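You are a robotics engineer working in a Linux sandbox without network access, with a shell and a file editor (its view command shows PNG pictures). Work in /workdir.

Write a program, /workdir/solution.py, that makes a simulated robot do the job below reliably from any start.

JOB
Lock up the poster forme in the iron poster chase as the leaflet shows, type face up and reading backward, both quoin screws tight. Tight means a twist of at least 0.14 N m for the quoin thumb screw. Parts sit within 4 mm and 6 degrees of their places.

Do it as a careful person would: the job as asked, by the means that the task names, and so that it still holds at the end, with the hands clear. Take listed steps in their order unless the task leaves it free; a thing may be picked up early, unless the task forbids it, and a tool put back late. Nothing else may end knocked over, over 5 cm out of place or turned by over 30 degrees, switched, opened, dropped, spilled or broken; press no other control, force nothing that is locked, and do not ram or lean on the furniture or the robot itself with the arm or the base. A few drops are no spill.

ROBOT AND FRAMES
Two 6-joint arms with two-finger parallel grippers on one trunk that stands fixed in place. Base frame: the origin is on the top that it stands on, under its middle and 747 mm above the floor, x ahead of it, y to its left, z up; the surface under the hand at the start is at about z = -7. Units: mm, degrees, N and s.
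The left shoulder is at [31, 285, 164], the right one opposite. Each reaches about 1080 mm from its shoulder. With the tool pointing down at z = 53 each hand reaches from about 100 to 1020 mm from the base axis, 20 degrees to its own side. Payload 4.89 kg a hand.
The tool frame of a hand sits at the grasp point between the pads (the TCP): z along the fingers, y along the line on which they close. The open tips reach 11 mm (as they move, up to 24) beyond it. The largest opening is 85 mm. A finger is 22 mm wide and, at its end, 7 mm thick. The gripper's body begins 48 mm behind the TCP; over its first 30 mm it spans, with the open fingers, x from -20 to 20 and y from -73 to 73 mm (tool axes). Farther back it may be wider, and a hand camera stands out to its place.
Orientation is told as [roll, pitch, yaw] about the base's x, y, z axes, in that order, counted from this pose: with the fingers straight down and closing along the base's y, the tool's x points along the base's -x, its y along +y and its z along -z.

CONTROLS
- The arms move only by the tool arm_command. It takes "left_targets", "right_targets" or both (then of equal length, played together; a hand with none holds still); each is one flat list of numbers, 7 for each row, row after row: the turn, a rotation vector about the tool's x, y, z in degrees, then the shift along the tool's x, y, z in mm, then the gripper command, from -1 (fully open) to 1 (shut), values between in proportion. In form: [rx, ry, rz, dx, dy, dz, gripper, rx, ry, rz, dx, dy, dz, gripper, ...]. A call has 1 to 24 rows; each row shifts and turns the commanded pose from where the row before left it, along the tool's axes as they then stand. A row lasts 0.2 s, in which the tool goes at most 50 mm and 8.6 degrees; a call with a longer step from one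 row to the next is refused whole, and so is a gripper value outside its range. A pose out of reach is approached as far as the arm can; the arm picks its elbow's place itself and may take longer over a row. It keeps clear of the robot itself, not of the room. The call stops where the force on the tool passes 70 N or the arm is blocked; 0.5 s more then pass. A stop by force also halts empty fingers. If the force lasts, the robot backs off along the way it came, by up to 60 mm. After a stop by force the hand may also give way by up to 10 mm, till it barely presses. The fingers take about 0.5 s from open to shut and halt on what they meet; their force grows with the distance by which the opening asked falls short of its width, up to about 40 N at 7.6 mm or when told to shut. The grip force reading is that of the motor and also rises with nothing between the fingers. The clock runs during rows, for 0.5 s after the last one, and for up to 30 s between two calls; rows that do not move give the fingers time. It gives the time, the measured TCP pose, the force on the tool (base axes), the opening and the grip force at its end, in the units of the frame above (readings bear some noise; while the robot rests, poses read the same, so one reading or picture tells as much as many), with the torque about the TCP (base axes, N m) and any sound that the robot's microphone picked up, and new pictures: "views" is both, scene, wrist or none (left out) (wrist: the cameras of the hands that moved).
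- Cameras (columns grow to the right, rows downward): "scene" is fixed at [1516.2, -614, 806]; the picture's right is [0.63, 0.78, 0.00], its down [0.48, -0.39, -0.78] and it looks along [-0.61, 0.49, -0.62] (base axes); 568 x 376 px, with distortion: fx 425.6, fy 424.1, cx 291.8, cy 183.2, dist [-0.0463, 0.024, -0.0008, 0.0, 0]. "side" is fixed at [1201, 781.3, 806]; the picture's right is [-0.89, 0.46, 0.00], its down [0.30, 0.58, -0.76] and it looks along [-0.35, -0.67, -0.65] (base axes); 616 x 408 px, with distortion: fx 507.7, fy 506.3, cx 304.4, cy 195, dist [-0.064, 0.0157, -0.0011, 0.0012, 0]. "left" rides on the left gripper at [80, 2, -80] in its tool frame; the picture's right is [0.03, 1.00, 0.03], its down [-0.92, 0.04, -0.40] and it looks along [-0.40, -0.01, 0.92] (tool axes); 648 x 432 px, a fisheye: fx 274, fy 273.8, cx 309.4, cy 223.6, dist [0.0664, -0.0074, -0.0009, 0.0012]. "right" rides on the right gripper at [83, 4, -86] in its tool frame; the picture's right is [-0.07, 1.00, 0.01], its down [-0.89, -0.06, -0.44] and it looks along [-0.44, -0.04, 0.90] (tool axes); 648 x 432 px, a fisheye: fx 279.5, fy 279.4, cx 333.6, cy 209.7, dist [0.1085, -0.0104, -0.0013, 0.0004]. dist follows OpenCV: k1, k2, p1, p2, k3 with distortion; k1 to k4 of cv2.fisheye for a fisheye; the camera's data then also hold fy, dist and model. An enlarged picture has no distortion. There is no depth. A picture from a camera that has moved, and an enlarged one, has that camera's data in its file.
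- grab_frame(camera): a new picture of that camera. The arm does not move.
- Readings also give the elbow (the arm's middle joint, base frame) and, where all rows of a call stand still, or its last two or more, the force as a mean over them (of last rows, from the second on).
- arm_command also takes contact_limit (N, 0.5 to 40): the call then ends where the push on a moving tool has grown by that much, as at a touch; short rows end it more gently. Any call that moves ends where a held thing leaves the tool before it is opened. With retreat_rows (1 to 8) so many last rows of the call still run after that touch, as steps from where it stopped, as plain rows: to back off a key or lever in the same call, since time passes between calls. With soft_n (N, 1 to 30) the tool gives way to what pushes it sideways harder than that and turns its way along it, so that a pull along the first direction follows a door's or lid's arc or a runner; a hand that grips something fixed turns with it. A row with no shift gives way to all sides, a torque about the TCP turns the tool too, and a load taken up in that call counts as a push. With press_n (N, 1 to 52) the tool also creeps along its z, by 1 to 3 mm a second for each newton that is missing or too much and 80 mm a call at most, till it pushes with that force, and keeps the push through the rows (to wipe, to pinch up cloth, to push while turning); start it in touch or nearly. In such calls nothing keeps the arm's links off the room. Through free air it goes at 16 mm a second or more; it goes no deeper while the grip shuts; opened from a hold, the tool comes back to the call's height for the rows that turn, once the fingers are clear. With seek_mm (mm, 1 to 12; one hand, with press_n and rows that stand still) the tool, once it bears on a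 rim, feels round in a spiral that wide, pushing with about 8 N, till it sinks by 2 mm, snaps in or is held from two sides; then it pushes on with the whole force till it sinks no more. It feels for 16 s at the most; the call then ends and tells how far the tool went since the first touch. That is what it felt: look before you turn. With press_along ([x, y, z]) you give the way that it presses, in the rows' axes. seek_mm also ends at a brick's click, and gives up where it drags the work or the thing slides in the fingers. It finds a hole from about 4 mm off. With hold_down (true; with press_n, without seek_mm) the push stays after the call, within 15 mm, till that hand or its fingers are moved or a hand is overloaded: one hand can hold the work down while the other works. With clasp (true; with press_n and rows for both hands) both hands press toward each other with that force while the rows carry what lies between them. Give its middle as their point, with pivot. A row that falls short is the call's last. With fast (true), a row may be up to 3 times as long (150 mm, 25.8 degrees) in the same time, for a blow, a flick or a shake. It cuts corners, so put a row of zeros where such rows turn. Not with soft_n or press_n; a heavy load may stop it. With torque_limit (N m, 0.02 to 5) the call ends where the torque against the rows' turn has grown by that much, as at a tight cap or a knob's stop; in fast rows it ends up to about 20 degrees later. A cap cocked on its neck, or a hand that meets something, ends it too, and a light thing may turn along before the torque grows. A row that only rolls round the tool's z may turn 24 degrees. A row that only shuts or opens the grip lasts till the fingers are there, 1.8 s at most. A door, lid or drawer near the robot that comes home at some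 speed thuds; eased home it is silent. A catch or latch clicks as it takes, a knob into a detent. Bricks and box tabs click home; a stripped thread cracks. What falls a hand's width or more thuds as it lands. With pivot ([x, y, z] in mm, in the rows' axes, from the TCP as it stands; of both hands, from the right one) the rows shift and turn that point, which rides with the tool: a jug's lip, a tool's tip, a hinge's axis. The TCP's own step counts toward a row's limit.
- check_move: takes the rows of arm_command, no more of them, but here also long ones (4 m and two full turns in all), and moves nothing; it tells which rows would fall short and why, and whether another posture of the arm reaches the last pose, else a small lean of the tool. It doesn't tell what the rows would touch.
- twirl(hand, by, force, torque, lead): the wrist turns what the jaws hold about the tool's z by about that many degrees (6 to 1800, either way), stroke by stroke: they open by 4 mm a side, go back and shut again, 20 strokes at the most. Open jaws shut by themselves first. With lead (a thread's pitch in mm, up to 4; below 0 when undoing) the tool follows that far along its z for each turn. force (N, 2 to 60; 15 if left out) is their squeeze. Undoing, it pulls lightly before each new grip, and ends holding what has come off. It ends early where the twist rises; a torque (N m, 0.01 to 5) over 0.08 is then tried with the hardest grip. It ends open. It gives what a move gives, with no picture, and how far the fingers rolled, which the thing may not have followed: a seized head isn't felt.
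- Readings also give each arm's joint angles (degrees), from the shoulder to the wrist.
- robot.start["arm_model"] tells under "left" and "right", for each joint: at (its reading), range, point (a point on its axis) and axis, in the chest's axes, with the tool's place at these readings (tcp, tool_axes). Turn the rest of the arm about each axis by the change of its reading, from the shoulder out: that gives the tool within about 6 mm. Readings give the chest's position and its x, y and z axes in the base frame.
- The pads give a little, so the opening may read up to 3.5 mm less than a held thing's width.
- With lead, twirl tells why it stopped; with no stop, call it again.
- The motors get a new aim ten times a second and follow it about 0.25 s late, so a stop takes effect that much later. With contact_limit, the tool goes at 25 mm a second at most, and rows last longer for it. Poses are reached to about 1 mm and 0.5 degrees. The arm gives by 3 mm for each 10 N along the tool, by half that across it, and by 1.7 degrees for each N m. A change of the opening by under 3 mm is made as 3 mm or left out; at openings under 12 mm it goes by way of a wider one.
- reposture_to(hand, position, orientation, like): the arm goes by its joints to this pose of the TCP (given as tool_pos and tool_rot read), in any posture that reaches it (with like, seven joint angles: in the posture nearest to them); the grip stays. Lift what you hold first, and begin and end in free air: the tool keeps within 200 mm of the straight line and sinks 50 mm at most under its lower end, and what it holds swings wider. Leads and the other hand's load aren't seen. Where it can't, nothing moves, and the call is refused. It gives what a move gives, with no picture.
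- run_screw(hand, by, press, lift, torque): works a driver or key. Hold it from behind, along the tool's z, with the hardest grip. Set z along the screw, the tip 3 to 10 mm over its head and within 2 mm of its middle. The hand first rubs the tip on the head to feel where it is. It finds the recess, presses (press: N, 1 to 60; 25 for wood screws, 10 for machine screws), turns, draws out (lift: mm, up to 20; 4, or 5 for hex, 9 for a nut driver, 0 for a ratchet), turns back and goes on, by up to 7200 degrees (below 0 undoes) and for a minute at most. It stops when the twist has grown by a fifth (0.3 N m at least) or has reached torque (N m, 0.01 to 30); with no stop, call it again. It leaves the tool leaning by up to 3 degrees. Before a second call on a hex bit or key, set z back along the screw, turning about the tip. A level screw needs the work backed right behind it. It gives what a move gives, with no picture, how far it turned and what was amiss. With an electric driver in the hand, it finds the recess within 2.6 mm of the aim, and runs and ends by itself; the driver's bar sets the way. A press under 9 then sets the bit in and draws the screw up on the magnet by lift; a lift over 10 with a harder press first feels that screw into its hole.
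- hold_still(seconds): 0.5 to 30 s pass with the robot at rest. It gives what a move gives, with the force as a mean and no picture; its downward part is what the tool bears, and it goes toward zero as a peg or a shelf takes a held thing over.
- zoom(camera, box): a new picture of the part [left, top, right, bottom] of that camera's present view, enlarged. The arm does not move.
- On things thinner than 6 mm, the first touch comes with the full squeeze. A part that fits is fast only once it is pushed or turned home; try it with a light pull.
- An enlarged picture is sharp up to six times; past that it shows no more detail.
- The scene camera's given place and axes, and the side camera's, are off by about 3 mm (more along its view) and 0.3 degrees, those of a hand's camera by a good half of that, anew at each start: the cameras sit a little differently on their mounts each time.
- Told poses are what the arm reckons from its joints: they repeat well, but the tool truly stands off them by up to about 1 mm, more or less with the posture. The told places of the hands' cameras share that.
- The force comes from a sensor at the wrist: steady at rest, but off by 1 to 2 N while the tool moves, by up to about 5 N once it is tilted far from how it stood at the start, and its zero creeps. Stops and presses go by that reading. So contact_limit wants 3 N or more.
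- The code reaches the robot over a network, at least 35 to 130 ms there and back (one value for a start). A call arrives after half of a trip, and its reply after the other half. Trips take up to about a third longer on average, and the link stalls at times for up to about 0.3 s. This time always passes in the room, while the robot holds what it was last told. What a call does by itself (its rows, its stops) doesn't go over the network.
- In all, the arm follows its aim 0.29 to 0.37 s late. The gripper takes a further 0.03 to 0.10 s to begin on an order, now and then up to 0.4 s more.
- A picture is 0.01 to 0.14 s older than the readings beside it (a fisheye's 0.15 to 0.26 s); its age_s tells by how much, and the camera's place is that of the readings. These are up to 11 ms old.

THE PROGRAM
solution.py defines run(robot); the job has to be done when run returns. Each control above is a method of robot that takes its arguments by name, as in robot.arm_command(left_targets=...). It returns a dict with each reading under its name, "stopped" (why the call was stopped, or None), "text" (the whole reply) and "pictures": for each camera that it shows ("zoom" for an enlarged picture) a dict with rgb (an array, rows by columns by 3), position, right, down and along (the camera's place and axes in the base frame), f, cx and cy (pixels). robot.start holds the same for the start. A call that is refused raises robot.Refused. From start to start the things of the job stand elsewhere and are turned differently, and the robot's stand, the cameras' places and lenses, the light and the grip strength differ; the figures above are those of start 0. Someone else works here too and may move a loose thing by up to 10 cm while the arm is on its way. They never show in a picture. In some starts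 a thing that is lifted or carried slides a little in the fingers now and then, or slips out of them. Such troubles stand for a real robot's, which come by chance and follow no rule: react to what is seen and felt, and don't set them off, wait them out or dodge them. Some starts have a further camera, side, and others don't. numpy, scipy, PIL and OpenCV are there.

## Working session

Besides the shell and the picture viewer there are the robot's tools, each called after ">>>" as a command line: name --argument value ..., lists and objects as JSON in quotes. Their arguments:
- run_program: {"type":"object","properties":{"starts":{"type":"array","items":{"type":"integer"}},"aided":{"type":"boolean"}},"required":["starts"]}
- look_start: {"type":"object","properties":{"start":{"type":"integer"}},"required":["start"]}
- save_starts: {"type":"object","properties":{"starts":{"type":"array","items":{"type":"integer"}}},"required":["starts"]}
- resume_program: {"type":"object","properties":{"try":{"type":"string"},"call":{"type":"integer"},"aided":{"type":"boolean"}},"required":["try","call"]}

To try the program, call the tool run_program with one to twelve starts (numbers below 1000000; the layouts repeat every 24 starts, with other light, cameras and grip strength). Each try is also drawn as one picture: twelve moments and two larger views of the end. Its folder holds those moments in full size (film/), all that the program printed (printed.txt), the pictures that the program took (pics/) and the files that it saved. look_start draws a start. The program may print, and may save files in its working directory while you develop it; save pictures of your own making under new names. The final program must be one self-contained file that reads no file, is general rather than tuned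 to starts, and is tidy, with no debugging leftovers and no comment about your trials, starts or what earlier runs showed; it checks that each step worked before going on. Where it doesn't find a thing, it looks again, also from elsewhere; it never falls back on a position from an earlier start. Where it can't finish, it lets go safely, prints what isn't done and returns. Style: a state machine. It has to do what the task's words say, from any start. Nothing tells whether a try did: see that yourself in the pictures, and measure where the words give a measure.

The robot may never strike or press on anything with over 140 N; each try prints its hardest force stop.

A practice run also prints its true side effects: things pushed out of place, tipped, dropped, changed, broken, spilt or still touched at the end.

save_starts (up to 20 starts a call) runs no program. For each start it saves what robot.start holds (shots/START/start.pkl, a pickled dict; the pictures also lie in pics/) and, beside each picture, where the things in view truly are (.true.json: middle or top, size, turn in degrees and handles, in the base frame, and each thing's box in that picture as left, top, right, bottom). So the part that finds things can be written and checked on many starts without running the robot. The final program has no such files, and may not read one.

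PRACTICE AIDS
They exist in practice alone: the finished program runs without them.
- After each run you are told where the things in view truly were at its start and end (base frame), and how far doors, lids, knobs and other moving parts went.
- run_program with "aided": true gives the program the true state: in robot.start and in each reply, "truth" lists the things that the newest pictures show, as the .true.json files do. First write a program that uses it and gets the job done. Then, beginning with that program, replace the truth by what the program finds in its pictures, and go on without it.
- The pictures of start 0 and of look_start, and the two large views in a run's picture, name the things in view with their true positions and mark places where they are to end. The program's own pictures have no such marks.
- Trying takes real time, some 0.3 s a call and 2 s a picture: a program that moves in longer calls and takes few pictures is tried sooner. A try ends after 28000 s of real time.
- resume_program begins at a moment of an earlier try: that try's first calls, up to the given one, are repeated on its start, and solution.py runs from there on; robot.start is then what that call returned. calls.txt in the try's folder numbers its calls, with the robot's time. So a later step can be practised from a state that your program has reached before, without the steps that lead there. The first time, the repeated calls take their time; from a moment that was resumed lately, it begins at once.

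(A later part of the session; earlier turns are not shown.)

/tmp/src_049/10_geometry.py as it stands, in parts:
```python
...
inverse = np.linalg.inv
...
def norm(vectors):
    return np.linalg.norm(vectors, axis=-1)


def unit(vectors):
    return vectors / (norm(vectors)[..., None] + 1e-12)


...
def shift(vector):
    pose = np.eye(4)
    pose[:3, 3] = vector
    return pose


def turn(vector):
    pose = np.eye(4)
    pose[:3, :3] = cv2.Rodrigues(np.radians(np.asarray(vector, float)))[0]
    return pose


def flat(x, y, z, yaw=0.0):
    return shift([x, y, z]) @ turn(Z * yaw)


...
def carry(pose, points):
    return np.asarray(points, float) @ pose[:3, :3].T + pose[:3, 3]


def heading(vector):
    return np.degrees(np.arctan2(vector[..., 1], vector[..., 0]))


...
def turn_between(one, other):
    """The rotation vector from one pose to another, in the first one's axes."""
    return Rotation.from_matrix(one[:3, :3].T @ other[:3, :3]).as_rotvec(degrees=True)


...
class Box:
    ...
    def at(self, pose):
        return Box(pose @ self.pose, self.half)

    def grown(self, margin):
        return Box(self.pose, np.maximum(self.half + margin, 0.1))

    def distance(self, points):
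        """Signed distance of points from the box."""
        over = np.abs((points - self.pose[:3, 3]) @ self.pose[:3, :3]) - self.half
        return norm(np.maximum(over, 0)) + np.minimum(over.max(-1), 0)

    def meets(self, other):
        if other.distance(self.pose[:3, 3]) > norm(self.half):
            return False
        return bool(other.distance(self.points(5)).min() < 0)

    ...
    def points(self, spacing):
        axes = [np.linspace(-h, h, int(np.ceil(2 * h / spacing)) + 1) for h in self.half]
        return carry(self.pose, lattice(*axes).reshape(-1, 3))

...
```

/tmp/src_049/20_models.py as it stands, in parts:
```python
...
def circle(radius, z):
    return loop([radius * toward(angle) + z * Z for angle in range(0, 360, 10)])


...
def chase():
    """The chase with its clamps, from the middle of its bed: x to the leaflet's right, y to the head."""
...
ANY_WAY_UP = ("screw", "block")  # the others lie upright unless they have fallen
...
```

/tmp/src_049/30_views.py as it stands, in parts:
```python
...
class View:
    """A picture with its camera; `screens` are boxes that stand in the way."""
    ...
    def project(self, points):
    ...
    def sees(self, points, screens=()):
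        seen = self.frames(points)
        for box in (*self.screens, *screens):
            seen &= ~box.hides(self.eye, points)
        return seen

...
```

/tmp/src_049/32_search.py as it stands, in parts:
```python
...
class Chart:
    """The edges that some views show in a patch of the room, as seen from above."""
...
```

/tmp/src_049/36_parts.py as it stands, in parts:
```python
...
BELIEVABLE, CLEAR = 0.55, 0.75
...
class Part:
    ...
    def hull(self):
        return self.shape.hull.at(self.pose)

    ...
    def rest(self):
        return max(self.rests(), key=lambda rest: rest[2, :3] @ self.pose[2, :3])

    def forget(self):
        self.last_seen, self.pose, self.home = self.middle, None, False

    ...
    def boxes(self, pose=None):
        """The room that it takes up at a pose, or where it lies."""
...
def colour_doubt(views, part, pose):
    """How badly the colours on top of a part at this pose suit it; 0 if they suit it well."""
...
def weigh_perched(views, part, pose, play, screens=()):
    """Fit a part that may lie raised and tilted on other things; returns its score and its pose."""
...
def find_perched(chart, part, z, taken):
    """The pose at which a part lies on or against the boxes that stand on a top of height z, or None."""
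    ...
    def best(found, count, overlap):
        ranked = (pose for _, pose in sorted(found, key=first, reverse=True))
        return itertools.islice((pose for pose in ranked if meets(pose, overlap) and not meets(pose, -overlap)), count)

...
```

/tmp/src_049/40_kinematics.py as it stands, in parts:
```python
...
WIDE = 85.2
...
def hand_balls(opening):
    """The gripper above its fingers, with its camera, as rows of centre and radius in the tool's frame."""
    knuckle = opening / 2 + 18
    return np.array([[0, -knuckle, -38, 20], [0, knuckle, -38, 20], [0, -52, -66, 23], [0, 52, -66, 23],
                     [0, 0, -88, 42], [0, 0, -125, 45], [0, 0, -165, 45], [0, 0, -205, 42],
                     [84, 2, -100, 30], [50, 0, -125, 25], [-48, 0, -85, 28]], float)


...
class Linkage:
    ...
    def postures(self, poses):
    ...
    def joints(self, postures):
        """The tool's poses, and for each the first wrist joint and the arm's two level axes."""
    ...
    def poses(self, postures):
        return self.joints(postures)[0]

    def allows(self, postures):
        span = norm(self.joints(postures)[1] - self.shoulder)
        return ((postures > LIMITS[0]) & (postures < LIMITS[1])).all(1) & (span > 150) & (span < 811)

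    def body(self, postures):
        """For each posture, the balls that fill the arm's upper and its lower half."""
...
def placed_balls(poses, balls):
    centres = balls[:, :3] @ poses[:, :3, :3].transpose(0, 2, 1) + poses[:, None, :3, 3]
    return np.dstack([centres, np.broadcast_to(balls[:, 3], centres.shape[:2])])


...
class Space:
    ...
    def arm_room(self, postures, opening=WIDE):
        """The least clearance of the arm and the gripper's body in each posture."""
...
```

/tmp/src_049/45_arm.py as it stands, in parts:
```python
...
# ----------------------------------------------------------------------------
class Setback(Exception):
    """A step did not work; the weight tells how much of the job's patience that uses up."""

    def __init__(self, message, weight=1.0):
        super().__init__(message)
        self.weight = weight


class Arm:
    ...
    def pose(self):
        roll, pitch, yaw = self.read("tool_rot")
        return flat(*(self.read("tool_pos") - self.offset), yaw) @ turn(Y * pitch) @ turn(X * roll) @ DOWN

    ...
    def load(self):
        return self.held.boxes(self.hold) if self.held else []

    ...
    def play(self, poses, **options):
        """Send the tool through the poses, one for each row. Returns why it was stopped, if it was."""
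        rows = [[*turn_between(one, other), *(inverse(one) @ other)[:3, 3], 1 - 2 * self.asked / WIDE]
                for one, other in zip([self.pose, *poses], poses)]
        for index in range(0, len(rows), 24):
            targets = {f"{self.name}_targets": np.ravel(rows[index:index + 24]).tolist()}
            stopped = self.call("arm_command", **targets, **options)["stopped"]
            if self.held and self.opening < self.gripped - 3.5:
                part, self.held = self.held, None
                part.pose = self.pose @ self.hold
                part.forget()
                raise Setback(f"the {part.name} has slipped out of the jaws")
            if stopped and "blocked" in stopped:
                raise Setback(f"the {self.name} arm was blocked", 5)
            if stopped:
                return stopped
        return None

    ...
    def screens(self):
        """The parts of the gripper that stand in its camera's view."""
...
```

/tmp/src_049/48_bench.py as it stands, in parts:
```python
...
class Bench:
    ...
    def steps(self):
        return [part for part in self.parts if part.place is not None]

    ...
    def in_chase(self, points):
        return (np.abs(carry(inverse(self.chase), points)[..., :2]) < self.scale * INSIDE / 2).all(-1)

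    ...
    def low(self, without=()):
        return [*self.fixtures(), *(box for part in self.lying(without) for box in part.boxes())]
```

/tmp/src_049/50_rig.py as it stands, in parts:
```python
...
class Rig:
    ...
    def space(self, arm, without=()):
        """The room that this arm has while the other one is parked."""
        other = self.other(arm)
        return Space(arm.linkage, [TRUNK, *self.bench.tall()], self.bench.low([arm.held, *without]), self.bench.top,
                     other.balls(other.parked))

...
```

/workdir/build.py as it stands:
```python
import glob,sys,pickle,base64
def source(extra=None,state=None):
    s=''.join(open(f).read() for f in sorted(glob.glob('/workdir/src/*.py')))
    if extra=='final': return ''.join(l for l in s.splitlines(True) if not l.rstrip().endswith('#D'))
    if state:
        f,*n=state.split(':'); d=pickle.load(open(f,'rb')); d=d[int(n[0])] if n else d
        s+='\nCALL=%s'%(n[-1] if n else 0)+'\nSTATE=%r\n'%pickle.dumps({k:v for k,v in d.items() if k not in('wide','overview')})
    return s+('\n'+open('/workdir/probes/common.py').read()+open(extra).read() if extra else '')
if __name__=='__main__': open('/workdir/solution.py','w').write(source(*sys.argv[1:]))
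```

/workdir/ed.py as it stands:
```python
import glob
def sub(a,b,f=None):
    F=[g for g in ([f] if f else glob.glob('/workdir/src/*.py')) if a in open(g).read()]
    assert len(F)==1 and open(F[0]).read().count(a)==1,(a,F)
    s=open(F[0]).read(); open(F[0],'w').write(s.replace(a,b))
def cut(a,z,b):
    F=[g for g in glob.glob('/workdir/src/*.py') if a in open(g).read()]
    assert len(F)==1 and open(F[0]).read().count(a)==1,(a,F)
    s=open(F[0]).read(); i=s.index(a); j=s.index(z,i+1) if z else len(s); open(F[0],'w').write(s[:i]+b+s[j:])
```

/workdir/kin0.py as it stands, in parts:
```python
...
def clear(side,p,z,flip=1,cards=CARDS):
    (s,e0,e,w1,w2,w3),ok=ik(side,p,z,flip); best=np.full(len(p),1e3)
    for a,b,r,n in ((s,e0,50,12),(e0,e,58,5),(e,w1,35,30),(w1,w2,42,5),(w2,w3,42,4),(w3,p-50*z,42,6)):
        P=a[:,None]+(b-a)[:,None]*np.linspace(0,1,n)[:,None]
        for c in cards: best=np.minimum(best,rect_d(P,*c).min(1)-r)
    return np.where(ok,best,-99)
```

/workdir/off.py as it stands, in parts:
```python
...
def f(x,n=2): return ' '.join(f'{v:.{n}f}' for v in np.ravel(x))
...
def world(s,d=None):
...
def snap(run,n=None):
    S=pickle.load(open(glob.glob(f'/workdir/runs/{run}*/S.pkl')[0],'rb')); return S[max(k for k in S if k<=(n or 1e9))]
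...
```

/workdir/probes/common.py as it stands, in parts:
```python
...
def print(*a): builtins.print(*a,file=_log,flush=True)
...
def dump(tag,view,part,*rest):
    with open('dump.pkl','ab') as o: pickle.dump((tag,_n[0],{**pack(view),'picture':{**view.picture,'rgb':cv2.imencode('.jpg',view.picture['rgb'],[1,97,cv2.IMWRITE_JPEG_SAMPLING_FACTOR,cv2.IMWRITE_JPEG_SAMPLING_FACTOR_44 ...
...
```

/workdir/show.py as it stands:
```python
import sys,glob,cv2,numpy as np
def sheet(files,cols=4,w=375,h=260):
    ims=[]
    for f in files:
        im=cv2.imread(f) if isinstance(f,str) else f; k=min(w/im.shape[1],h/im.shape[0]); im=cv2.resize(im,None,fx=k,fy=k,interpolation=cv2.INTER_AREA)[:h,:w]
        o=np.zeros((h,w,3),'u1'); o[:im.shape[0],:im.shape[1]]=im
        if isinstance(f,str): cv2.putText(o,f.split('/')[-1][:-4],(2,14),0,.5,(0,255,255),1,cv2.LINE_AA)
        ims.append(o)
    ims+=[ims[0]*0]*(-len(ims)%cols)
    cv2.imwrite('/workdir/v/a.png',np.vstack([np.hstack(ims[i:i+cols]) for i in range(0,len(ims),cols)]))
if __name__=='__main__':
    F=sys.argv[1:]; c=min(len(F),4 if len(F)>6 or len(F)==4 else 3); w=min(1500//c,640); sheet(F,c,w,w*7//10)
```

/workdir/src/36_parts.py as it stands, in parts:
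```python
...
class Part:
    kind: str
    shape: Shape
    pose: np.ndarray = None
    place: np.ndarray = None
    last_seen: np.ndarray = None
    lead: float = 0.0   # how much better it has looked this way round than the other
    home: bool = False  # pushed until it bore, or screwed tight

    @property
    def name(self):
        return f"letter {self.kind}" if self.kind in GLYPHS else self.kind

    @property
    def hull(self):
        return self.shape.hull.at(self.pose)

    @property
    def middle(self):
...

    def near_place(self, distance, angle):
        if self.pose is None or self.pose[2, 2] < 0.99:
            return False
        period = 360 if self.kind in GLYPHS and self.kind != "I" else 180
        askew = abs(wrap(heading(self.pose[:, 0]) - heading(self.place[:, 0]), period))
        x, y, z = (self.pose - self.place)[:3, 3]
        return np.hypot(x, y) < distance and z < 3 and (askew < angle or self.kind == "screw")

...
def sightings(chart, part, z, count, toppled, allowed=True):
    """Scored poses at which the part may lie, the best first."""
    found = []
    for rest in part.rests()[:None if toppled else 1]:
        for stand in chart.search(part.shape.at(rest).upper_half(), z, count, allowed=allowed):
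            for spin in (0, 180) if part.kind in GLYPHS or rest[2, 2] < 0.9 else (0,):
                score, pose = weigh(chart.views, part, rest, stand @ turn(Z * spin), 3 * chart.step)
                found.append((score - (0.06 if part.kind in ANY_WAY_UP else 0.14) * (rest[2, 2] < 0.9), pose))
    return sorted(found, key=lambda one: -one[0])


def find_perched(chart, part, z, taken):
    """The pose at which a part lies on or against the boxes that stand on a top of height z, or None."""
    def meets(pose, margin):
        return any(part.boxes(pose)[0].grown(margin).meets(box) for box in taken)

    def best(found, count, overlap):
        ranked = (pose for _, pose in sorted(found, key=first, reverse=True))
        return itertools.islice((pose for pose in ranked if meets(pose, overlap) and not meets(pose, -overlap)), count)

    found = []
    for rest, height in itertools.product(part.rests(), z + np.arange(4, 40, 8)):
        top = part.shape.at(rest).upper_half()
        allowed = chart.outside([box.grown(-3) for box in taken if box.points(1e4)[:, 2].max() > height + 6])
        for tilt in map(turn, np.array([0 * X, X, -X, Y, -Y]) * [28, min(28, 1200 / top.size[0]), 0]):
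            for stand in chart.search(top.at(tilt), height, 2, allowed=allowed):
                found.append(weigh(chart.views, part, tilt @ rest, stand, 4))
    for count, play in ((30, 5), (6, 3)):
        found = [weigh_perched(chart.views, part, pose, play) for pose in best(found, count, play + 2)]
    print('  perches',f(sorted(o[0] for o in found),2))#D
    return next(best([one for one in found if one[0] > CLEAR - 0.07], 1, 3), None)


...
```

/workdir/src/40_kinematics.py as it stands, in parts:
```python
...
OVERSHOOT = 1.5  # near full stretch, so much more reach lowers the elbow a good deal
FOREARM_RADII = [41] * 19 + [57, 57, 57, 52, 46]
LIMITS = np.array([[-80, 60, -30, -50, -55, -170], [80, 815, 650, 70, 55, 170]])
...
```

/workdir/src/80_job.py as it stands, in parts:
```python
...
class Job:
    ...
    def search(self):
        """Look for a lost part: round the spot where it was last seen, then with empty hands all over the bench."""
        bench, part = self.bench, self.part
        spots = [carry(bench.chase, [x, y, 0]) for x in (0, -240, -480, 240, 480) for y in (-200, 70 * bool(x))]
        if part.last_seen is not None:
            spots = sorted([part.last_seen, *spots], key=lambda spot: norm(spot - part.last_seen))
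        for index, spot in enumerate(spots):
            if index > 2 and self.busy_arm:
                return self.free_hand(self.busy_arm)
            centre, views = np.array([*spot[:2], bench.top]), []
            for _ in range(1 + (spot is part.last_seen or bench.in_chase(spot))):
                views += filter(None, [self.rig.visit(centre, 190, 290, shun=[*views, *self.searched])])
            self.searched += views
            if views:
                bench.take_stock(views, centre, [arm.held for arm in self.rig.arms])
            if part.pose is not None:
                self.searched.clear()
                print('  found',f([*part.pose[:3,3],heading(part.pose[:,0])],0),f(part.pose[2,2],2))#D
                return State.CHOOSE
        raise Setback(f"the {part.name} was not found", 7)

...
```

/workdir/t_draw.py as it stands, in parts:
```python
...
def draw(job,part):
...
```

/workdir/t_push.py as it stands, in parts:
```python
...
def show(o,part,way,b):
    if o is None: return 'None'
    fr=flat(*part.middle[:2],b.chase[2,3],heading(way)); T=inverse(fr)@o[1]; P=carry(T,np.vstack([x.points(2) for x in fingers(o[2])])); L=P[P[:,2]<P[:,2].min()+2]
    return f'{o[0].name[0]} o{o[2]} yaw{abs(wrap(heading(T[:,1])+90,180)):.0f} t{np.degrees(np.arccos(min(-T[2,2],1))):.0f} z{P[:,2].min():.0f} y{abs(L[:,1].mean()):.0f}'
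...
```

```bash
cd /workdir; sed -n '/^53[0-8] /p;/^5[56][019] /p' runs/049_start316/calls2.txt | cut -c1-170; cat t_lean2.py | head -40
```

```text
531 left arm_command 661.0 94.0 124.8 P 20 578 125 -1 -7 86 F 2.3 0.6 -1.9 o 16.7 
532 left arm_command 661.1 94.0 124.7 P 20 578 125 -1 -7 86 F 2.1 0.5 -2.0 o 16.7 
534 left arm_command 660.4 93.6 84.8 P 20 577 85 -0 -7 86 F 2.6 0.0 -1.2 o 16.7 the left forearm leant on something, up to 6 N
535 left arm_command 653.1 63.0 84.8 P 22 588 85 -1 -7 83 F 1.5 0.6 -1.7 o 16.7 the left forearm leant on something, up to 12 N
536 left arm_command 654.2 68.7 84.4 P 22 585 84 -1 -7 84 F 1.6 0.1 -0.3 o 16.7 the left forearm leant on something, up to 9 N
537 left arm_command 654.5 69.2 124.0 P 22 585 124 -1 -7 84 F 1.4 0.6 -2.2 o 16.7 the left forearm leant on something, up to 5 N
538 left arm_command 639.1 -176.4 192.0 P 37 721 192 -0 -0 8 F 1.8 0.2 -1.0 o 16.7 
551 right arm_command 414.1 -297.3 421.2 P -2 250 421 -0 -0 0 F -0.5 -1.1 0.8 o 29.6 
559 left arm_command 659.6 96.7 85.1 P 19 575 85 -1 -7 85 F 2.5 0.1 -1.3 o 16.7 the left forearm leant on something, up to 5 N
560 left arm_command 651.4 66.0 84.3 P 22 585 84 -1 -7 83 F 1.5 0.7 -1.4 o 16.7 the left forearm leant on something, up to 12 N
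561 left arm_command 653.1 71.6 84.8 P 22 583 85 -1 -7 83 F 2.0 0.2 -0.9 o 16.7 the left forearm leant on something, up to 8 N
from off import *
import re
im=np.full((700,1500,3),255,'u1'); rows=[]
for d in sorted(glob.glob('runs/*/calls2.txt')):
    d=d[:-11]; s=int(d.split('start')[1])
    try: job=world(s,snap(d[5:]))
    except Exception as e: continue
    b=job.bench
    if len(b.cards)<2: continue
    lines=[l for l in open(d+'/calls2.txt')]
    for n,l in enumerate(lines[:-1]):
        w=l.split()
        try: P=np.array(w[7:13],float); pos=np.array(w[3:6],float)
        except: continue
        a=job.rig.arms[w[1]=='left']
        if not a.linkage.allows(P[None])[0]: continue
        T=a.linkage.poses(P)[0]; T[:3,3]=pos; P=a.linkage.postures(T)[0]
        lo=a.linkage.body(P[None])[1][0]; touch='leant' in l and 'leant' in lines[n+1]
        if 'leant' in l and not touch: continue
        best=None
        for c in b.cards:
            x=c.solids[0]; leaf=x.pose[:3,2]@b.chase[:3,1]>0
            r=x.distance(lo[:,:3]); 
            for part,sl in enumerate((slice(0,24),slice(24,30),slice(30,35))):
                i=sl.start+r[sl].argmin(); q=carry(inverse(x.pose),lo[i,:3]); top=carry(x.pose,[0,np.clip(q[1],-x.half[1],x.half[1]),x.half[2]])
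                if r[i]<100: rows.append((d[5:],w[0],leaf,part,touch,r[i],*(lo[i,:3]-top),i,abs(q[1])-x.half[1]))
pickle.dump(rows,open('lean.pkl','wb'))
for leaf in (0,1):
  for part in range(3):
    o=np.array([250+500*part,300+350*leaf])
    for R in (40,50,60,70): cv2.circle(im,tuple(o),int(R*2.5),(200,200,200),1)
    cv2.line(im,tuple(o),tuple(o+[25 if leaf else -25,43]),(0,0,0),2); cv2.putText(im,f'leaf {leaf} part {part}',tuple(o+[-230,30]),0,.5,(0,0,0))
    for t in (0,1):
      for r in rows:
        if (r[2],r[3],r[4])==(leaf,part,t): cv2.circle(im,tuple(np.int32(o+2.5*np.array([r[6],-r[8]]))),3 if t else 2,(0,0,255) if t else (0,160,0) if r[10]<0 else (255,200,100),-1)
cv2.imwrite('v/a.png',im)
```

```bash
cd /workdir; cat src/20_models.py | cut -c1-160 | sed -n '1,146p' | grep -v '^ *\[*[-0-9 ,.]*\]*,*$' | head -130
```

```text
# ----------------------------------------------------------------------------
# Shapes of the things, at their nominal size; z = 0 is where they stand
# ----------------------------------------------------------------------------
class Shape:
    """Solid boxes, and points along the edges that show in a picture.
    The last edges may have `sides`: directions from which alone they show.
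    """
    def __init__(self, solids, edges, sides=()):
        self.solids, self.edges = solids, np.array(edges, float)
        self.sides = np.vstack([np.zeros((len(edges) - len(sides), 3)), np.reshape(sides, (-1, 3))])
        weights = np.minimum(norm(self.edges[:, 1] - self.edges[:, 0]), 50)
        ends = np.cumsum(weights)
        along = (np.arange(300) + 0.5) * ends[-1] / 300
        which = np.searchsorted(ends, along)
        spans = self.edges[which, 1] - self.edges[which, 0]
        self.tangents, self.facings = unit(spans), self.sides[which]
        self.points = self.edges[which, 1] - spans * ((ends[which] - along) / weights[which])[:, None]
        self.hull = Box.between(self.edges.min((0, 1)), self.edges.max((0, 1)))
        self.size = 2 * self.hull.half
    def scaled(self, scale):
        solids = [Box(shift((scale - 1) * box.pose[:3, 3]) @ box.pose, scale * box.half) for box in self.solids]
        return Shape(solids, scale * self.edges, self.sides)
    def at(self, pose):
        return Shape([box.at(pose) for box in self.solids], carry(pose, self.edges), self.sides @ pose[:3, :3].T)
    def upper_half(self):
        return Shape(self.solids, self.edges[self.edges[..., 2].min(1) > self.hull.pose[2, 3] - 1])
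def loop(corners):
    return list(zip(corners, np.roll(corners, -1, 0)))
def rectangle(length, width, z, y=0.0):
    return loop(np.array([[-1, -1, 0], [1, -1, 0], [1, 1, 0], [-1, 1, 0]]) * [length / 2, width / 2, 0] + [0, y, z])
def circle(radius, z):
    return loop([radius * toward(angle) + z * Z for angle in range(0, 360, 10)])
def drum(radius, bottom, top):
    return [Box.standing(1.88 * radius, 0.6 * radius, bottom, top).at(turn(Z * yaw)) for yaw in range(0, 180, 36)]
def boxy(*boxes, solids=(), edges=()):
    return Shape([*boxes, *solids], [*(edge for box in boxes for edge in box.edges()), *edges])
BODY, SHOULDER, TYPE_HIGH = 50.0, 20.0, 23.3
WIDTHS = dict(T=29.1, N=33.2, I=16.8, R=31.0, P=30.0, E=33.5, L=32.0, A=39.0, S=35.6)
GLYPHS = dict(
    T=[[-12.5, 23, -12.5, 14.2, -5.7, 14.2, -5.7, -23, 5.7, -23, 5.7, 14.2, 12.5, 14.2, 12.5, 23]],
    N=[[-14.6, 23, -14.6, -23, -3.1, -23, 2.9, -0.2, 2.9, -23, 14.6, -23, 14.6, 23, 2.4, 23, -3.1, 1.2, -3.1, 23]],
    I=[[-6.4, 23, -6.4, -23, 6.4, -23, 6.4, 23]],
    R=[[13.5, 23, -6.1, 23, -10.1, 21.6, -12.5, 18.5, -13.5, 13.5, -13.4, 6.3, -11.7, 2.8, -8.6, 1.1, -11.6, -0.5,
    P=[[13, 23, -2.4, 23, -7.1, 22.1, -10.7, 19.2, -12.9, 13.9, -13, 5.3, -11, -1.5, -6.3, -4.6, 2.5, -5, 2.5, -23,
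        13, -23], [2.5, 14.7, -1, 14.4, -2.4, 12, -2.4, 6.4, -1.1, 3.9, 2.5, 3.4]],
    E=[[14.8, 23, -13.9, 23, -13.9, 14.2, 0.2, 14.2, 0.2, 5.2, -13.3, 5.2, -13.3, -3.5, 0.2, -3.5, 0.2, -14.1,
    L=[[14, 23, 0.1, 23, 0.1, -15.2, -14, -15.2, -14, -23, 14, -23]],
    A=[[11.1, 23, -11.3, 23, -17.5, -23, -5.1, -23, -4.1, -15.6, 3.8, -15.6, 4.7, -23, 17.5, -23],
    S=[[0.4, 23.2, -8.2, 21.9, -12.7, 18.9, -14.9, 14.4, -15.4, 9.7, -2.3, 9.7, -2.3, 14, 0.4, 15.1, 3.7, 13.4,
        -0.5, -5.3, 9.6, 1.7, 13.5, 4.9, 15.7, 9.9, 15.4, 15.2, 12.5, 19.8, 7.6, 22.3]])
LOW, BOSS_RADIUS, BOSS_TOP = 16.0, 7.5, 24.0
HEAD_RADIUS, STEM, SCREW_TOP, FREE_DEPTH, PITCH = 12.4, 13.5, 27.0, 6.9, 1.0
INSIDE, WALL, PLATE, PLATE_THICKNESS = np.array([179.6, 169.3]), 18.0, np.array([249.2, 234.8]), 12.0
CARD_WIDTH, CARD_DEPTH, CARD_SLANT, CARD_LEAN = 420.0, 194.0, 303.5, 30.2
FRAME_HEIGHT, FRAME_BERTH = 115.0, 27.0
def letter(name):
    """A letter's body, with the outline of its relief: the foot of its near walls and the top of its far ones."""
    body, edges, sides = Box.standing(WIDTHS[name], BODY, 0, SHOULDER), [], []
    for index, flat_list in enumerate(GLYPHS[name]):
        outline = np.reshape(flat_list, (-1, 2)).astype(np.float32)
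        sense = np.sign(cv2.contourArea(outline, oriented=True)) * (-1 if index else 1)
        for z, side in ((SHOULDER, sense), (TYPE_HIGH, -sense)):
            for one, other in loop(np.insert(outline, 2, z, 1)):
                edges.append((one, other))
                sides.append(side * np.cross(other - one, Z))
    return Shape([body], [*body.edges(), *edges], sides)
def chase():
    """The chase with its clamps, from the middle of its bed: x to the leaflet's right, y to the head."""
    (a, b), outside = INSIDE / 2, INSIDE + 2 * WALL
    walls = [Box.between([side * a, -b - WALL, 0], [side * (a + WALL), b + WALL, LOW]) for side in (-1, 1)]
    walls += [Box.between([-a, side * b, 0], [a, side * (b + WALL), LOW]) for side in (-1, 1)]
    walls += [Box.between([side * (a + WALL), y - 11, 0], [side * (a + WALL + 16), y + 11, 14])
              for side in (-1, 1) for y in (-60, 60)]
    edges = [*rectangle(*(INSIDE + 0.1), 1.3), *rectangle(*(INSIDE + 0.7), LOW), *rectangle(*(outside - 0.5), LOW),
             *rectangle(*PLATE, 0)]
    return Shape([*walls, Box.standing(*PLATE, -PLATE_THICKNESS, 0)], edges)
def card():
    """A standing card, from the middle of its lower edge; it leans toward x."""
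    face = Box.standing(0.5, CARD_WIDTH, 0, CARD_SLANT).at(shift(3.5 * Z) @ turn(Y * CARD_LEAN))
    foot = Box.standing(CARD_DEPTH, CARD_WIDTH, 0, 3.5).at(shift(X * CARD_DEPTH / 2))
    struts = [Box.between([-40, y - 4, 0], [0, y + 4, 200]).at(shift(X * CARD_DEPTH) @ turn(Y * -24))
              for y in (-126, 126)]
    edges = loop(face.points(1e3)[[0, 1, 3, 2]]) + loop(foot.points(1e3)[[3, 7, 5, 1]])[:3]
    return Shape([face, foot, *struts], edges)
SHAPES = {
    **{name: letter(name) for name in GLYPHS},
    "beech stick": boxy(Box.standing(141.2, 17, 0, LOW)),
    "side stick": boxy(Box.standing(167.3, 16, 0, LOW)),
    "rule": boxy(Box.standing(141.2, 12, 0, SHOULDER), edges=rectangle(141.2, 4, TYPE_HIGH)[1::2]),
    "quoin": boxy(Box.standing(140, 20, 0, LOW), solids=drum(BOSS_RADIUS, LOW, BOSS_TOP),
                  edges=circle(BOSS_RADIUS, BOSS_TOP) + circle(3.35, BOSS_TOP)),
    "screw": Shape([*drum(HEAD_RADIUS, STEM, SCREW_TOP), Box.standing(4, 4, 0, STEM)],
                   circle(HEAD_RADIUS, SCREW_TOP) + circle(HEAD_RADIUS, STEM) + circle(3, 0)
                   + [([x, 0, STEM], [x, 0, SCREW_TOP]) for x in (-HEAD_RADIUS, HEAD_RADIUS)]
                   + [([x, 0, 0], [x, 0, STEM]) for x in (-3, 3)]),
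    "block": boxy(Box.standing(91.5, 35.2, 0, 19.5)),
}
CHASE, CARD = chase(), card()
# The turns that lay a thing on each face on which it can rest, upright first
FACES = {
    **{name: [0 * X, 90 * Y, -90 * Y, 90 * X, -90 * X, 180 * Y] for name in GLYPHS},
    "beech stick": [0 * X], "side stick": [0 * X], "rule": [0 * X, 90 * X], "quoin": [0 * X, 90 * X],
    "screw": [0 * X, 55 * X, 90 * X, 180 * X], "block": [0 * X, 90 * X],
}
ANY_WAY_UP = ("screw", "block")  # the others lie upright unless they have fallen
# The least and the most redness and yellowness of each material
TINTS = {
    "black ink": [(-0.2, -0.2), (0.24, 0.2)], "red ink": [(0.27, -0.25), (2, 0.42)], "wood": [(-0.1, 0.12), (0.55, 1)],
    "beech stick": [(-0.08, 0.03), (0.3, 0.32)], "side stick": [(0.38, -0.2), (2, 0.33)],
    "rule": [(-0.1, 0.22), (0.6, 2)], "quoin": [(-0.4, -0.4), (0.1, 0.07)],
    "screw": [(-0.05, 0.14), (0.62, 2)], "block": [(-0.08, 0.05), (0.35, 0.5)],
}
```

```bash
cd /workdir; export OMP_NUM_THREADS=1 OPENBLAS_NUM_THREADS=1; cat > t.py <<'EOF'
from off import *
run='049_start316'; job=world(316,snap(run,530)); b=job.bench
for l in open(f'runs/{run}/calls2.txt'):
    w=l.split()
    if not w[0].isdigit() or not (530<=int(w[0])<=538): continue
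    P=np.array(w[7:13],float); pos=np.array(w[3:6],float); a=job.rig.arms[w[1]=='left']
    T=a.linkage.poses(P)[0]; T[:3,3]=pos; P=a.linkage.postures(T)[0]
    up,lo=a.linkage.body(P[None]); hand=placed_balls(T[None],hand_balls(17))
    out=[]
    for nm,B in (('up',up[0]),('lo',lo[0]),('hand',hand[0])):
        for c in b.cards:
            r=c.solids[0].distance(B[:,:3])-B[:,3]; i=r.argmin(); out.append(f'{nm}{i}:{r[i]:.0f}'+(f'@{f(B[i],0)}' if r[i]<35 else ''))
    print(w[0],f(job.rig.space(a).arm_room(P,17),0),out,'leant' in l)
for c in b.cards: print(c.solids[0].points(1e4).round()[:4])
EOF
python t.py; ls runs/049_start316/film; python show.py runs/049_start316/film/*10* runs/049_start316/pics/578_zoom.png runs/049_start316/pics/581_zoom.png runs/049_start316/pics/584_zoom.png
```

```text
531 17 ['up0:341', 'up23:413', 'lo23:55', 'lo30:199', 'hand5:17@658 79 249 45', 'hand10:169'] False
532 17 ['up0:341', 'up23:413', 'lo23:55', 'lo30:199', 'hand5:17@658 79 249 45', 'hand10:169'] False
534 13 ['up0:341', 'up23:400', 'lo23:14@599 219 325 46', 'lo30:185', 'hand6:13@654 75 249 45', 'hand10:157'] True
535 11 ['up0:341', 'up23:390', 'lo23:15@602 190 327 46', 'lo30:161', 'hand6:11@648 43 249 45', 'hand10:129'] True
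536 11 ['up0:341', 'up23:392', 'lo23:15@602 195 326 46', 'lo30:165', 'hand6:11@649 49 248 45', 'hand10:134'] True
537 12 ['up0:341', 'up23:408', 'lo23:54', 'lo30:180', 'hand5:12@651 54 248 45', 'hand10:147'] True
538 21 ['up18:283', 'up23:290', 'lo20:111', 'lo30:138', 'hand8:32@581 -116 292 30', 'hand8:90'] False
[[429. -48.  -6.]
 [587. -60. 266.]
 [462. 386.  -6.]
 [620. 375. 266.]]
[[ 616. -117.   -6.]
 [ 459. -103.  266.]
 [ 578. -551.   -6.]
 [ 420. -537.  266.]]
00_0s.png
01_46s.png
02_85s.png
03_150s.png
04_230s.png
05_324s.png
06_494s.png
07_694s.png
08_934s.png
09_1092s.png
10_1315s.png
11_1462s.png
```

View /workdir/v/a.png

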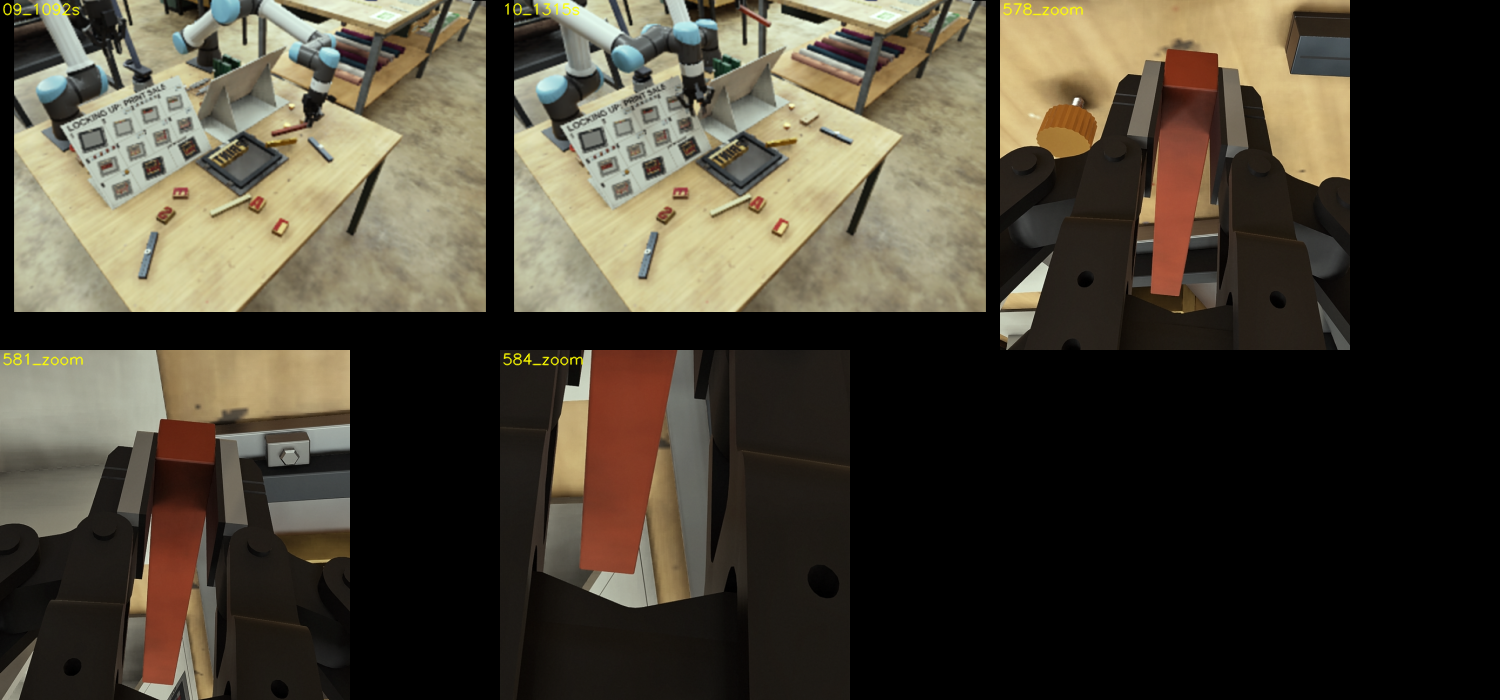

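```bash
cd /workdir; export OMP_NUM_THREADS=1 OPENBLAS_NUM_THREADS=1; cat > t.py <<'EOF'
from off import *
rows=[]
for d in sorted(glob.glob('runs/0[34]*/calls2.txt')):
    d=d[:-11]; s=int(d.split('start')[1])
    try: job=world(s,snap(d[5:]))
    except Exception as e: continue
    b=job.bench
    if len(b.cards)<2: continue
    lines=[l for l in open(d+'/calls2.txt')]
    for n,l in enumerate(lines[:-1]):
        w=l.split()
        try: P=np.array(w[7:13],float); pos=np.array(w[3:6],float)
        except: continue
        if pos[2]>150: continue
        a=job.rig.arms[w[1]=='left']
        if not a.linkage.allows(P[None])[0]: continue
        T=a.linkage.poses(P)[0]; T[:3,3]=pos; P=a.linkage.postures(T)[0]
        lo=a.linkage.body(P[None])[1][0]; touch='leant' in l and 'leant' in lines[n+1]
        if 'leant' in l and not touch: continue
        _,wr,out,aside=[x[0] for x in a.linkage.joints(P[None])]; u=unit(lo[23,:3]-lo[0,:3]); v=np.cross(aside,u); v*=np.sign(v[2])
        for c in b.cards:
            x=c.solids[0]; leaf=x.pose[:3,2]@b.chase[:3,1]>0
            E=carry(x.pose,np.array([[0,y,x.half[2]] for y in np.linspace(-x.half[1],x.half[1],85)]))-wr
            Q=np.column_stack([E@u,E@v,E@aside])
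            Q=Q[(np.abs(Q[:,2])<60)&(Q[:,0]>-150)&(Q[:,0]<100)&(Q[:,1]>-90)]
            if len(Q): rows.append((d[5:],w[0],leaf,touch,'forearm' in l,Q))
pickle.dump(rows,open('lean3.pkl','wb'))
EOF
python t.py; cat > t1.py <<'EOF'
import pickle,numpy as np,cv2
rows=pickle.load(open('lean3.pkl','rb')); im=np.full((760,1560,3),255,'u1')
for leaf in (0,1):
  for k,(a,z) in enumerate(((-60,-20),(-20,20),(20,60))):
    o=np.array([310+520*k,110+380*leaf]); cv2.putText(im,f'leaf {leaf} aside {a}..{z}',tuple(o+[-290,-90]),0,.5,(0,0,0))
    for i,R in enumerate([41]*19+[57,57,57,52,46]):
        if i>15: cv2.circle(im,tuple(np.int32(o+[2*(i-23)*17.04,0])),R*2,(210,210,210),1)
    for t in (0,1):
      for r in rows:
        if (r[2],r[3])==(leaf,t):
            for q in r[5]:
                if a<=q[2]<z: cv2.circle(im,tuple(np.int32(o+2*np.array([q[0],-q[1]]))),1,((0,0,255) if r[4] else (255,0,255)) if t else (0,160,0),-1)
cv2.imwrite('v/a.png',im)
print(sorted({(r[0],r[2]) for r in rows if r[3]}))
EOF
python t1.py
```

```text
[('049_start316', np.False_)]
```

View /workdir/v/a.png

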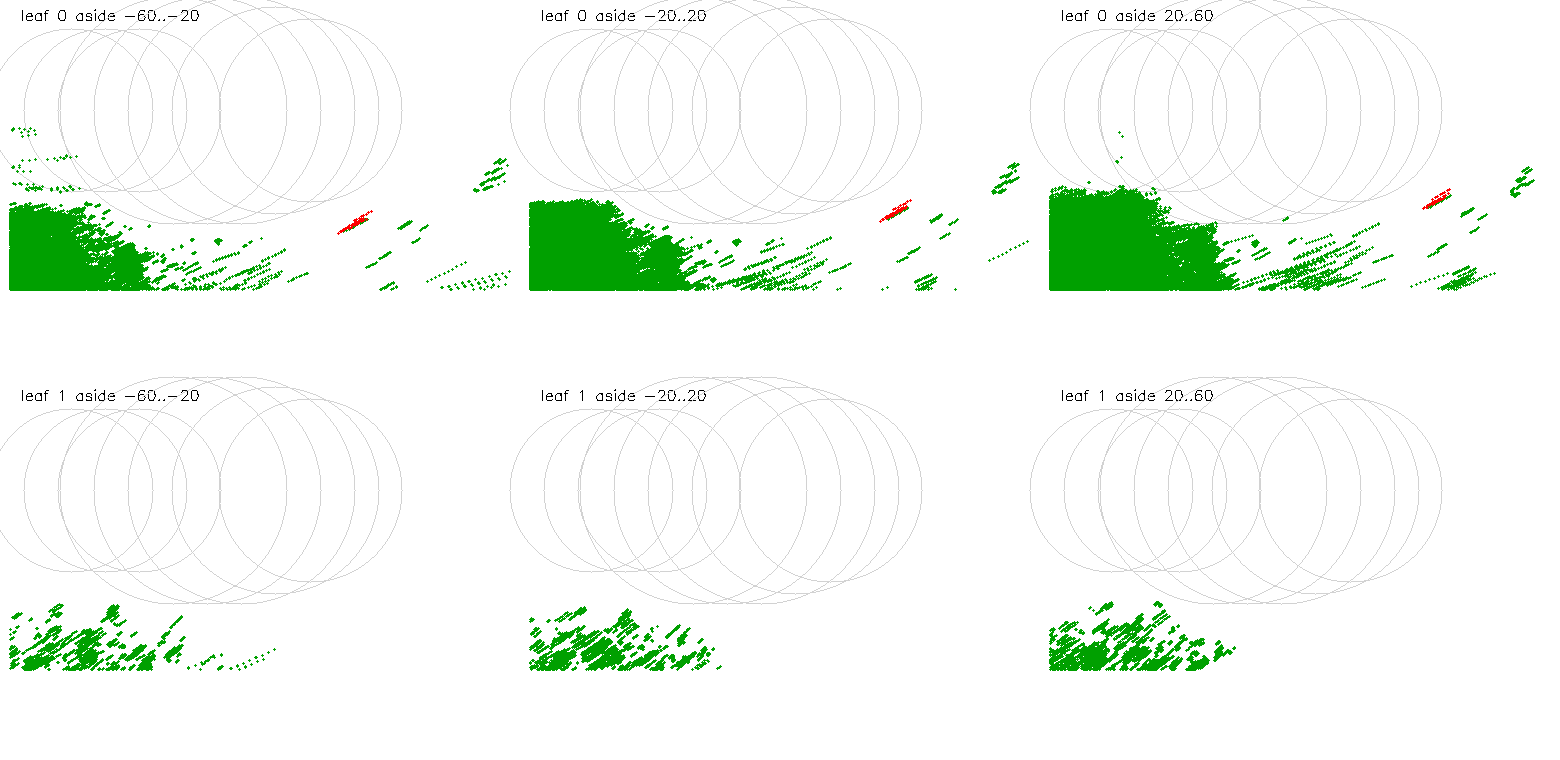

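```bash
cd /workdir; cat > e.py <<'EOF'
from ed import *
sub("FOREARM_RADII = [41] * 19 + [57, 57, 57, 52, 46]","FOREARM_RADII = [41] * 19 + [57] * 4 + [60]")
sub('''class Setback(Exception):''','''SLIP_LAG = 3  # so many rows pass before a slip is noticed


class Setback(Exception):''')
sub('''        rows = [[*turn_between(one, other), *(inverse(one) @ other)[:3, 3], 1 - 2 * self.asked / WIDE]
                for one, other in zip([self.pose, *poses], poses)]
''','''        trail = np.array([self.pose, *poses])
        rows = [[*turn_between(one, other), *(inverse(one) @ other)[:3, 3], 1 - 2 * self.asked / WIDE]
                for one, other in zip(trail, poses)]
''')
sub('''                part.pose = self.pose @ self.hold
                part.forget()
''','''                part.pose = trail[max(norm((trail - self.pose)[:, :3, 3]).argmin() - SLIP_LAG, 0)] @ self.hold
                part.forget()
''')
sub('''    home: bool = False  # pushed until it bore, or screwed tight
''','''    home: bool = False  # pushed until it bore, or screwed tight
    missed: tuple = ()  # the spots where a close look did not bear it out
''')
sub('''    def near_place(self, distance, angle):''','''    def distrust(self, pose):
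        """How much less a sighting counts for each time that the part turned out not to be there."""
        return 0.12 * sum(self.shape.hull.at(pose).distance(spot) < 6 for spot in self.missed)

    def near_place(self, distance, angle):''')
sub('''                found.append((score - (0.06 if part.kind in ANY_WAY_UP else 0.14) * (rest[2, 2] < 0.9), pose))
''','''                score -= part.distrust(pose) + (0.06 if part.kind in ANY_WAY_UP else 0.14) * (rest[2, 2] < 0.9)
                found.append((score, pose))
''')
sub('''    return next(best([one for one in found if one[0] > CLEAR - 0.07], 1, 3), None)
''','''    found = [(score - part.distrust(pose), pose) for score, pose in found]
    return next(best([one for one in found if one[0] > CLEAR - 0.07], 1, 3), None)
''')
sub('''        else:
            part.forget()
        return part.pose is not None
''','''        else:
            part.forget()
            part.missed += (part.last_seen,)
        return part.pose is not None
''')
EOF
python e.py; sed -n 1,16p src/45_arm.py; cat src/30_views.py | sed -n 1,60p; cat runs/049_start316/pics/404_zoom.json
```

```text
# ----------------------------------------------------------------------------
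# One arm of the robot
# ----------------------------------------------------------------------------
SLIP_LAG = 3  # so many rows pass before a slip is noticed


class Setback(Exception):
    """A step did not work; the weight tells how much of the job's patience that uses up."""

    def __init__(self, message, weight=1.0):
        super().__init__(message)
        self.weight = weight


class Arm:
    def __init__(self, robot, name, readings):
# ----------------------------------------------------------------------------
# Pictures, and fitting the edges of a shape to them
# ----------------------------------------------------------------------------
class View:
    """A picture with its camera; `screens` are boxes that stand in the way."""

    def __init__(self, picture, screens=()):
        self.picture = picture
        self.rgb = picture["rgb"].astype(np.float32)
        self.size = np.array(self.rgb.shape[1::-1])
        self.told = np.eye(4)
        self.told[:3] = np.column_stack([picture[key] for key in ("right", "down", "along", "position")])
        self.pose = self.told
        self.arm, self.tool = None, None
        self.screens = list(screens)

    @property
    def eye(self):
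        return self.pose[:3, 3]

    def project(self, points):
        lens = self.picture
        x, y, z = np.moveaxis((points - self.eye) @ self.pose[:3, :3], -1, 0)
        if lens.get("model") == "fisheye":
            radius = np.hypot(x, y) + 1e-9
            angle = np.arctan2(radius, z)
            stretch = angle * np.polyval([*lens["dist"][3::-1], 1], angle ** 2) / radius
            x, y = x * stretch, y * stretch
        else:
            x, y = x / np.maximum(z, 1e-3), y / np.maximum(z, 1e-3)
            if "dist" in lens:
                k1, k2, p1, p2 = lens["dist"][:4]
                square = np.minimum(x * x + y * y, 2)
                stretch = 1 + k1 * square + k2 * square ** 2
                x, y = (x * stretch + 2 * p1 * x * y + p2 * (square + 2 * x * x),
                        y * stretch + 2 * p2 * x * y + p1 * (square + 2 * y * y))
        return np.stack([lens["cx"] + lens["f"] * x, lens["cy"] + lens.get("fy", lens["f"]) * y], -1)

    def frames(self, points, border=3):
        pixels = self.project(points)
        return ((pixels > border) & (pixels < self.size - 1 - border)).all(-1)

    def sees(self, points, screens=()):
        seen = self.frames(points)
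        for box in (*self.screens, *screens):
            seen &= ~box.hides(self.eye, points)
        return seen

    def colours(self, pixels):
        grid = np.clip(pixels, -1e4, 1e4).astype(np.float32).reshape(len(pixels), -1, 2)
        found = cv2.remap(self.rgb, grid, None, cv2.INTER_LINEAR, borderMode=cv2.BORDER_REPLICATE)
        return found.reshape(*pixels.shape[:-1], 3)


def edge_profiles(view, pixels, normals, reach):
    """How much of a sharp edge there is at each half pixel along each normal, from 0 to 1."""
    steps = np.arange(-2 * reach - 2, 2 * reach + 3) / 2
    lines = pixels[:, None] + normals[:, None] * steps[:, None]
    along = normals[:, None, ::-1] * [1, -1]
    colour = np.log(sum(view.colours(lines + k * along) for k in (-1, 0, 1)) / 3 + 40)
{"position": [735.3, -88.2, 274.0], "right": [-0.2196, 0.9755, -0.0125], "down": [0.8971, 0.207, 0.3904], "along": [0.3834, 0.0745, -0.9206], "f": 382.8, "cx": 311.4, "cy": 464.2, "age_s": 0.257}
```

```bash
cd /workdir; export OMP_NUM_THREADS=1 OPENBLAS_NUM_THREADS=1; cat > e.py <<'EOF'
from ed import *
sub('''    lead: float = 0.0   # how much better it has looked this way round than the other
    home: bool = False  # pushed until it bore, or screwed tight
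    missed: tuple = ()  # the spots where a close look did not bear it out
''','''    lead: float = 0.0       # how much better it has looked this way round than the other
    home: bool = False      # pushed until it bore, or screwed tight
    unproven: bool = False  # found by a search, and not looked at since
    mirages: tuple = ()     # the spots where a search found it and the next look did not
''')
sub("for spot in self.missed)","for spot in self.mirages)")
sub('''            part.forget()
            part.missed += (part.last_seen,)
        return part.pose is not None
''','''            part.mirages += (part.middle,) * part.unproven
            part.forget()
        part.unproven = False
        return part.pose is not None
''')
sub('''            centre, views = np.array([*spot[:2], bench.top]), []
            for _ in range(1 + (spot is part.last_seen or bench.in_chase(spot))):
''','''            centre, views = np.array([*spot[:2], bench.top]), []
            for _ in range(2):
''')
sub('''                self.searched.clear()
''','''                self.searched, part.unproven = [], True
''')
sub('''        raise Setback(f"the {part.name} was not found", 7)''','''        part.mirages = ()
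        raise Setback(f"the {part.name} was not found", 7)''')
EOF
python e.py; cat > t.py <<'EOF'
from off import *
import json
run='049_start316'; job=world(316,snap(run,361)); b=job.bench
def V(n):
    j=json.load(open(f'runs/{run}/pics/{n}_zoom.json')); j['rgb']=cv2.imread(f'runs/{run}/pics/{n}_zoom.png')[...,::-1].copy(); return View(j,b.screens())
rule=b.steps[6]; print(rule.pose,rule.last_seen)
for ns,spot in (((404,408),[830,25]),((422,425),b.chase[:2,3]),((404,408),b.chase[:2,3]),((448,433),carry(b.chase,[240,-200,0])[:2]),((448,433),carry(b.chase,[240,70,0])[:2]),((448,404),[850,60])):
    spot=np.array([*spot,b.top]); t=time.time()
    p=find_perched(Chart([V(n) for n in ns],spot-170,spot+170,1.5),rule,b.top,b.low())
    print(ns,spot.round(),p is not None and (carry(p,rule.shape.hull.pose[:3,3]).round(),heading(p[:,0]).round(),p[2,:3].round(2)),round(time.time()-t))
EOF
python t.py
```

```text
None [790.1 -72.8  55.1]
  perches 0.49 0.49 0.49 0.50 0.50 0.55
(404, 408) [830.  25. -10.] False 10
  perches 0.44 0.44 0.48 0.49 0.49 0.56
(422, 425) [757. -93. -10.] False 10
  perches 0.58 0.63 0.63 0.64 0.65 0.65
(404, 408) [757. -93. -10.] False 11
  perches 0.30 0.30 0.38 0.39 0.40 0.42
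(448, 433) [974. 132. -10.] False 9
  perches 0.45 0.58 0.59 0.66 0.66 0.66
(448, 433) [705. 151. -10.] False 9
  perches 0.45 0.47 0.48 0.49 0.51 0.57
(448, 404) [850.  60. -10.] False 10
```

```bash
cd /workdir; export OMP_NUM_THREADS=1 OPENBLAS_NUM_THREADS=1; cat > t.py <<'EOF'
from off import *
import json,show
run='049_start316'; job=world(316,snap(run,361)); b=job.bench
def V(n):
    j=json.load(open(f'runs/{run}/pics/{n}_zoom.json')); j['rgb']=cv2.imread(f'runs/{run}/pics/{n}_zoom.png')[...,::-1].copy(); return View(j,b.screens())
rule=b.steps[6]
T=flat(857,79,18,92)@turn(Y*11.5)@shift(-rule.shape.hull.pose[:3,3]); ims=[]
for ns in ((404,408),(422,425),(448,433),(448,404)):
    vs=[V(n) for n in ns]; s,p=weigh_perched(vs,rule,T,3)
    print(ns,f(s),f(colour_doubt(vs,rule,p)),f(carry(p,rule.shape.hull.pose[:3,3])),f(p[2,:3]),[any(rule.boxes(p)[0].grown(m).meets(x) for x in b.low()) for m in (3,-3)],[v.sees(carry(p,rule.shape.points)).mean().round(2) for v in vs])
    for v in vs:
        uv=v.project(rule.shape.hull.at(p).grown(15).points(1e3)); c=(uv.min(0)+uv.max(0))/2; h=np.ptp(uv,axis=0).max()/2; k=180/h
        ims.append(cv2.getRectSubPix(draw(v,[(rule.shape,p)],k),(360,360),tuple(map(float,c*k))))
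show.sheet(ims,4,360,360)
EOF
python t.py
```

```text
(404, 408) 0.18 0.00 851.83 78.12 13.14 -0.19 0.04 0.98 [True, True] [np.float64(1.0), np.float64(0.73)]
(422, 425) 0.16 0.00 851.62 76.63 19.98 -0.16 0.12 0.98 [True, False] [np.float64(0.55), np.float64(1.0)]
(448, 433) 0.19 0.00 857.48 79.88 14.83 -0.19 -0.12 0.97 [True, True] [np.float64(1.0), np.float64(1.0)]
(448, 404) 0.20 0.00 855.43 79.33 20.91 -0.25 -0.17 0.95 [False, False] [np.float64(1.0), np.float64(1.0)]
```

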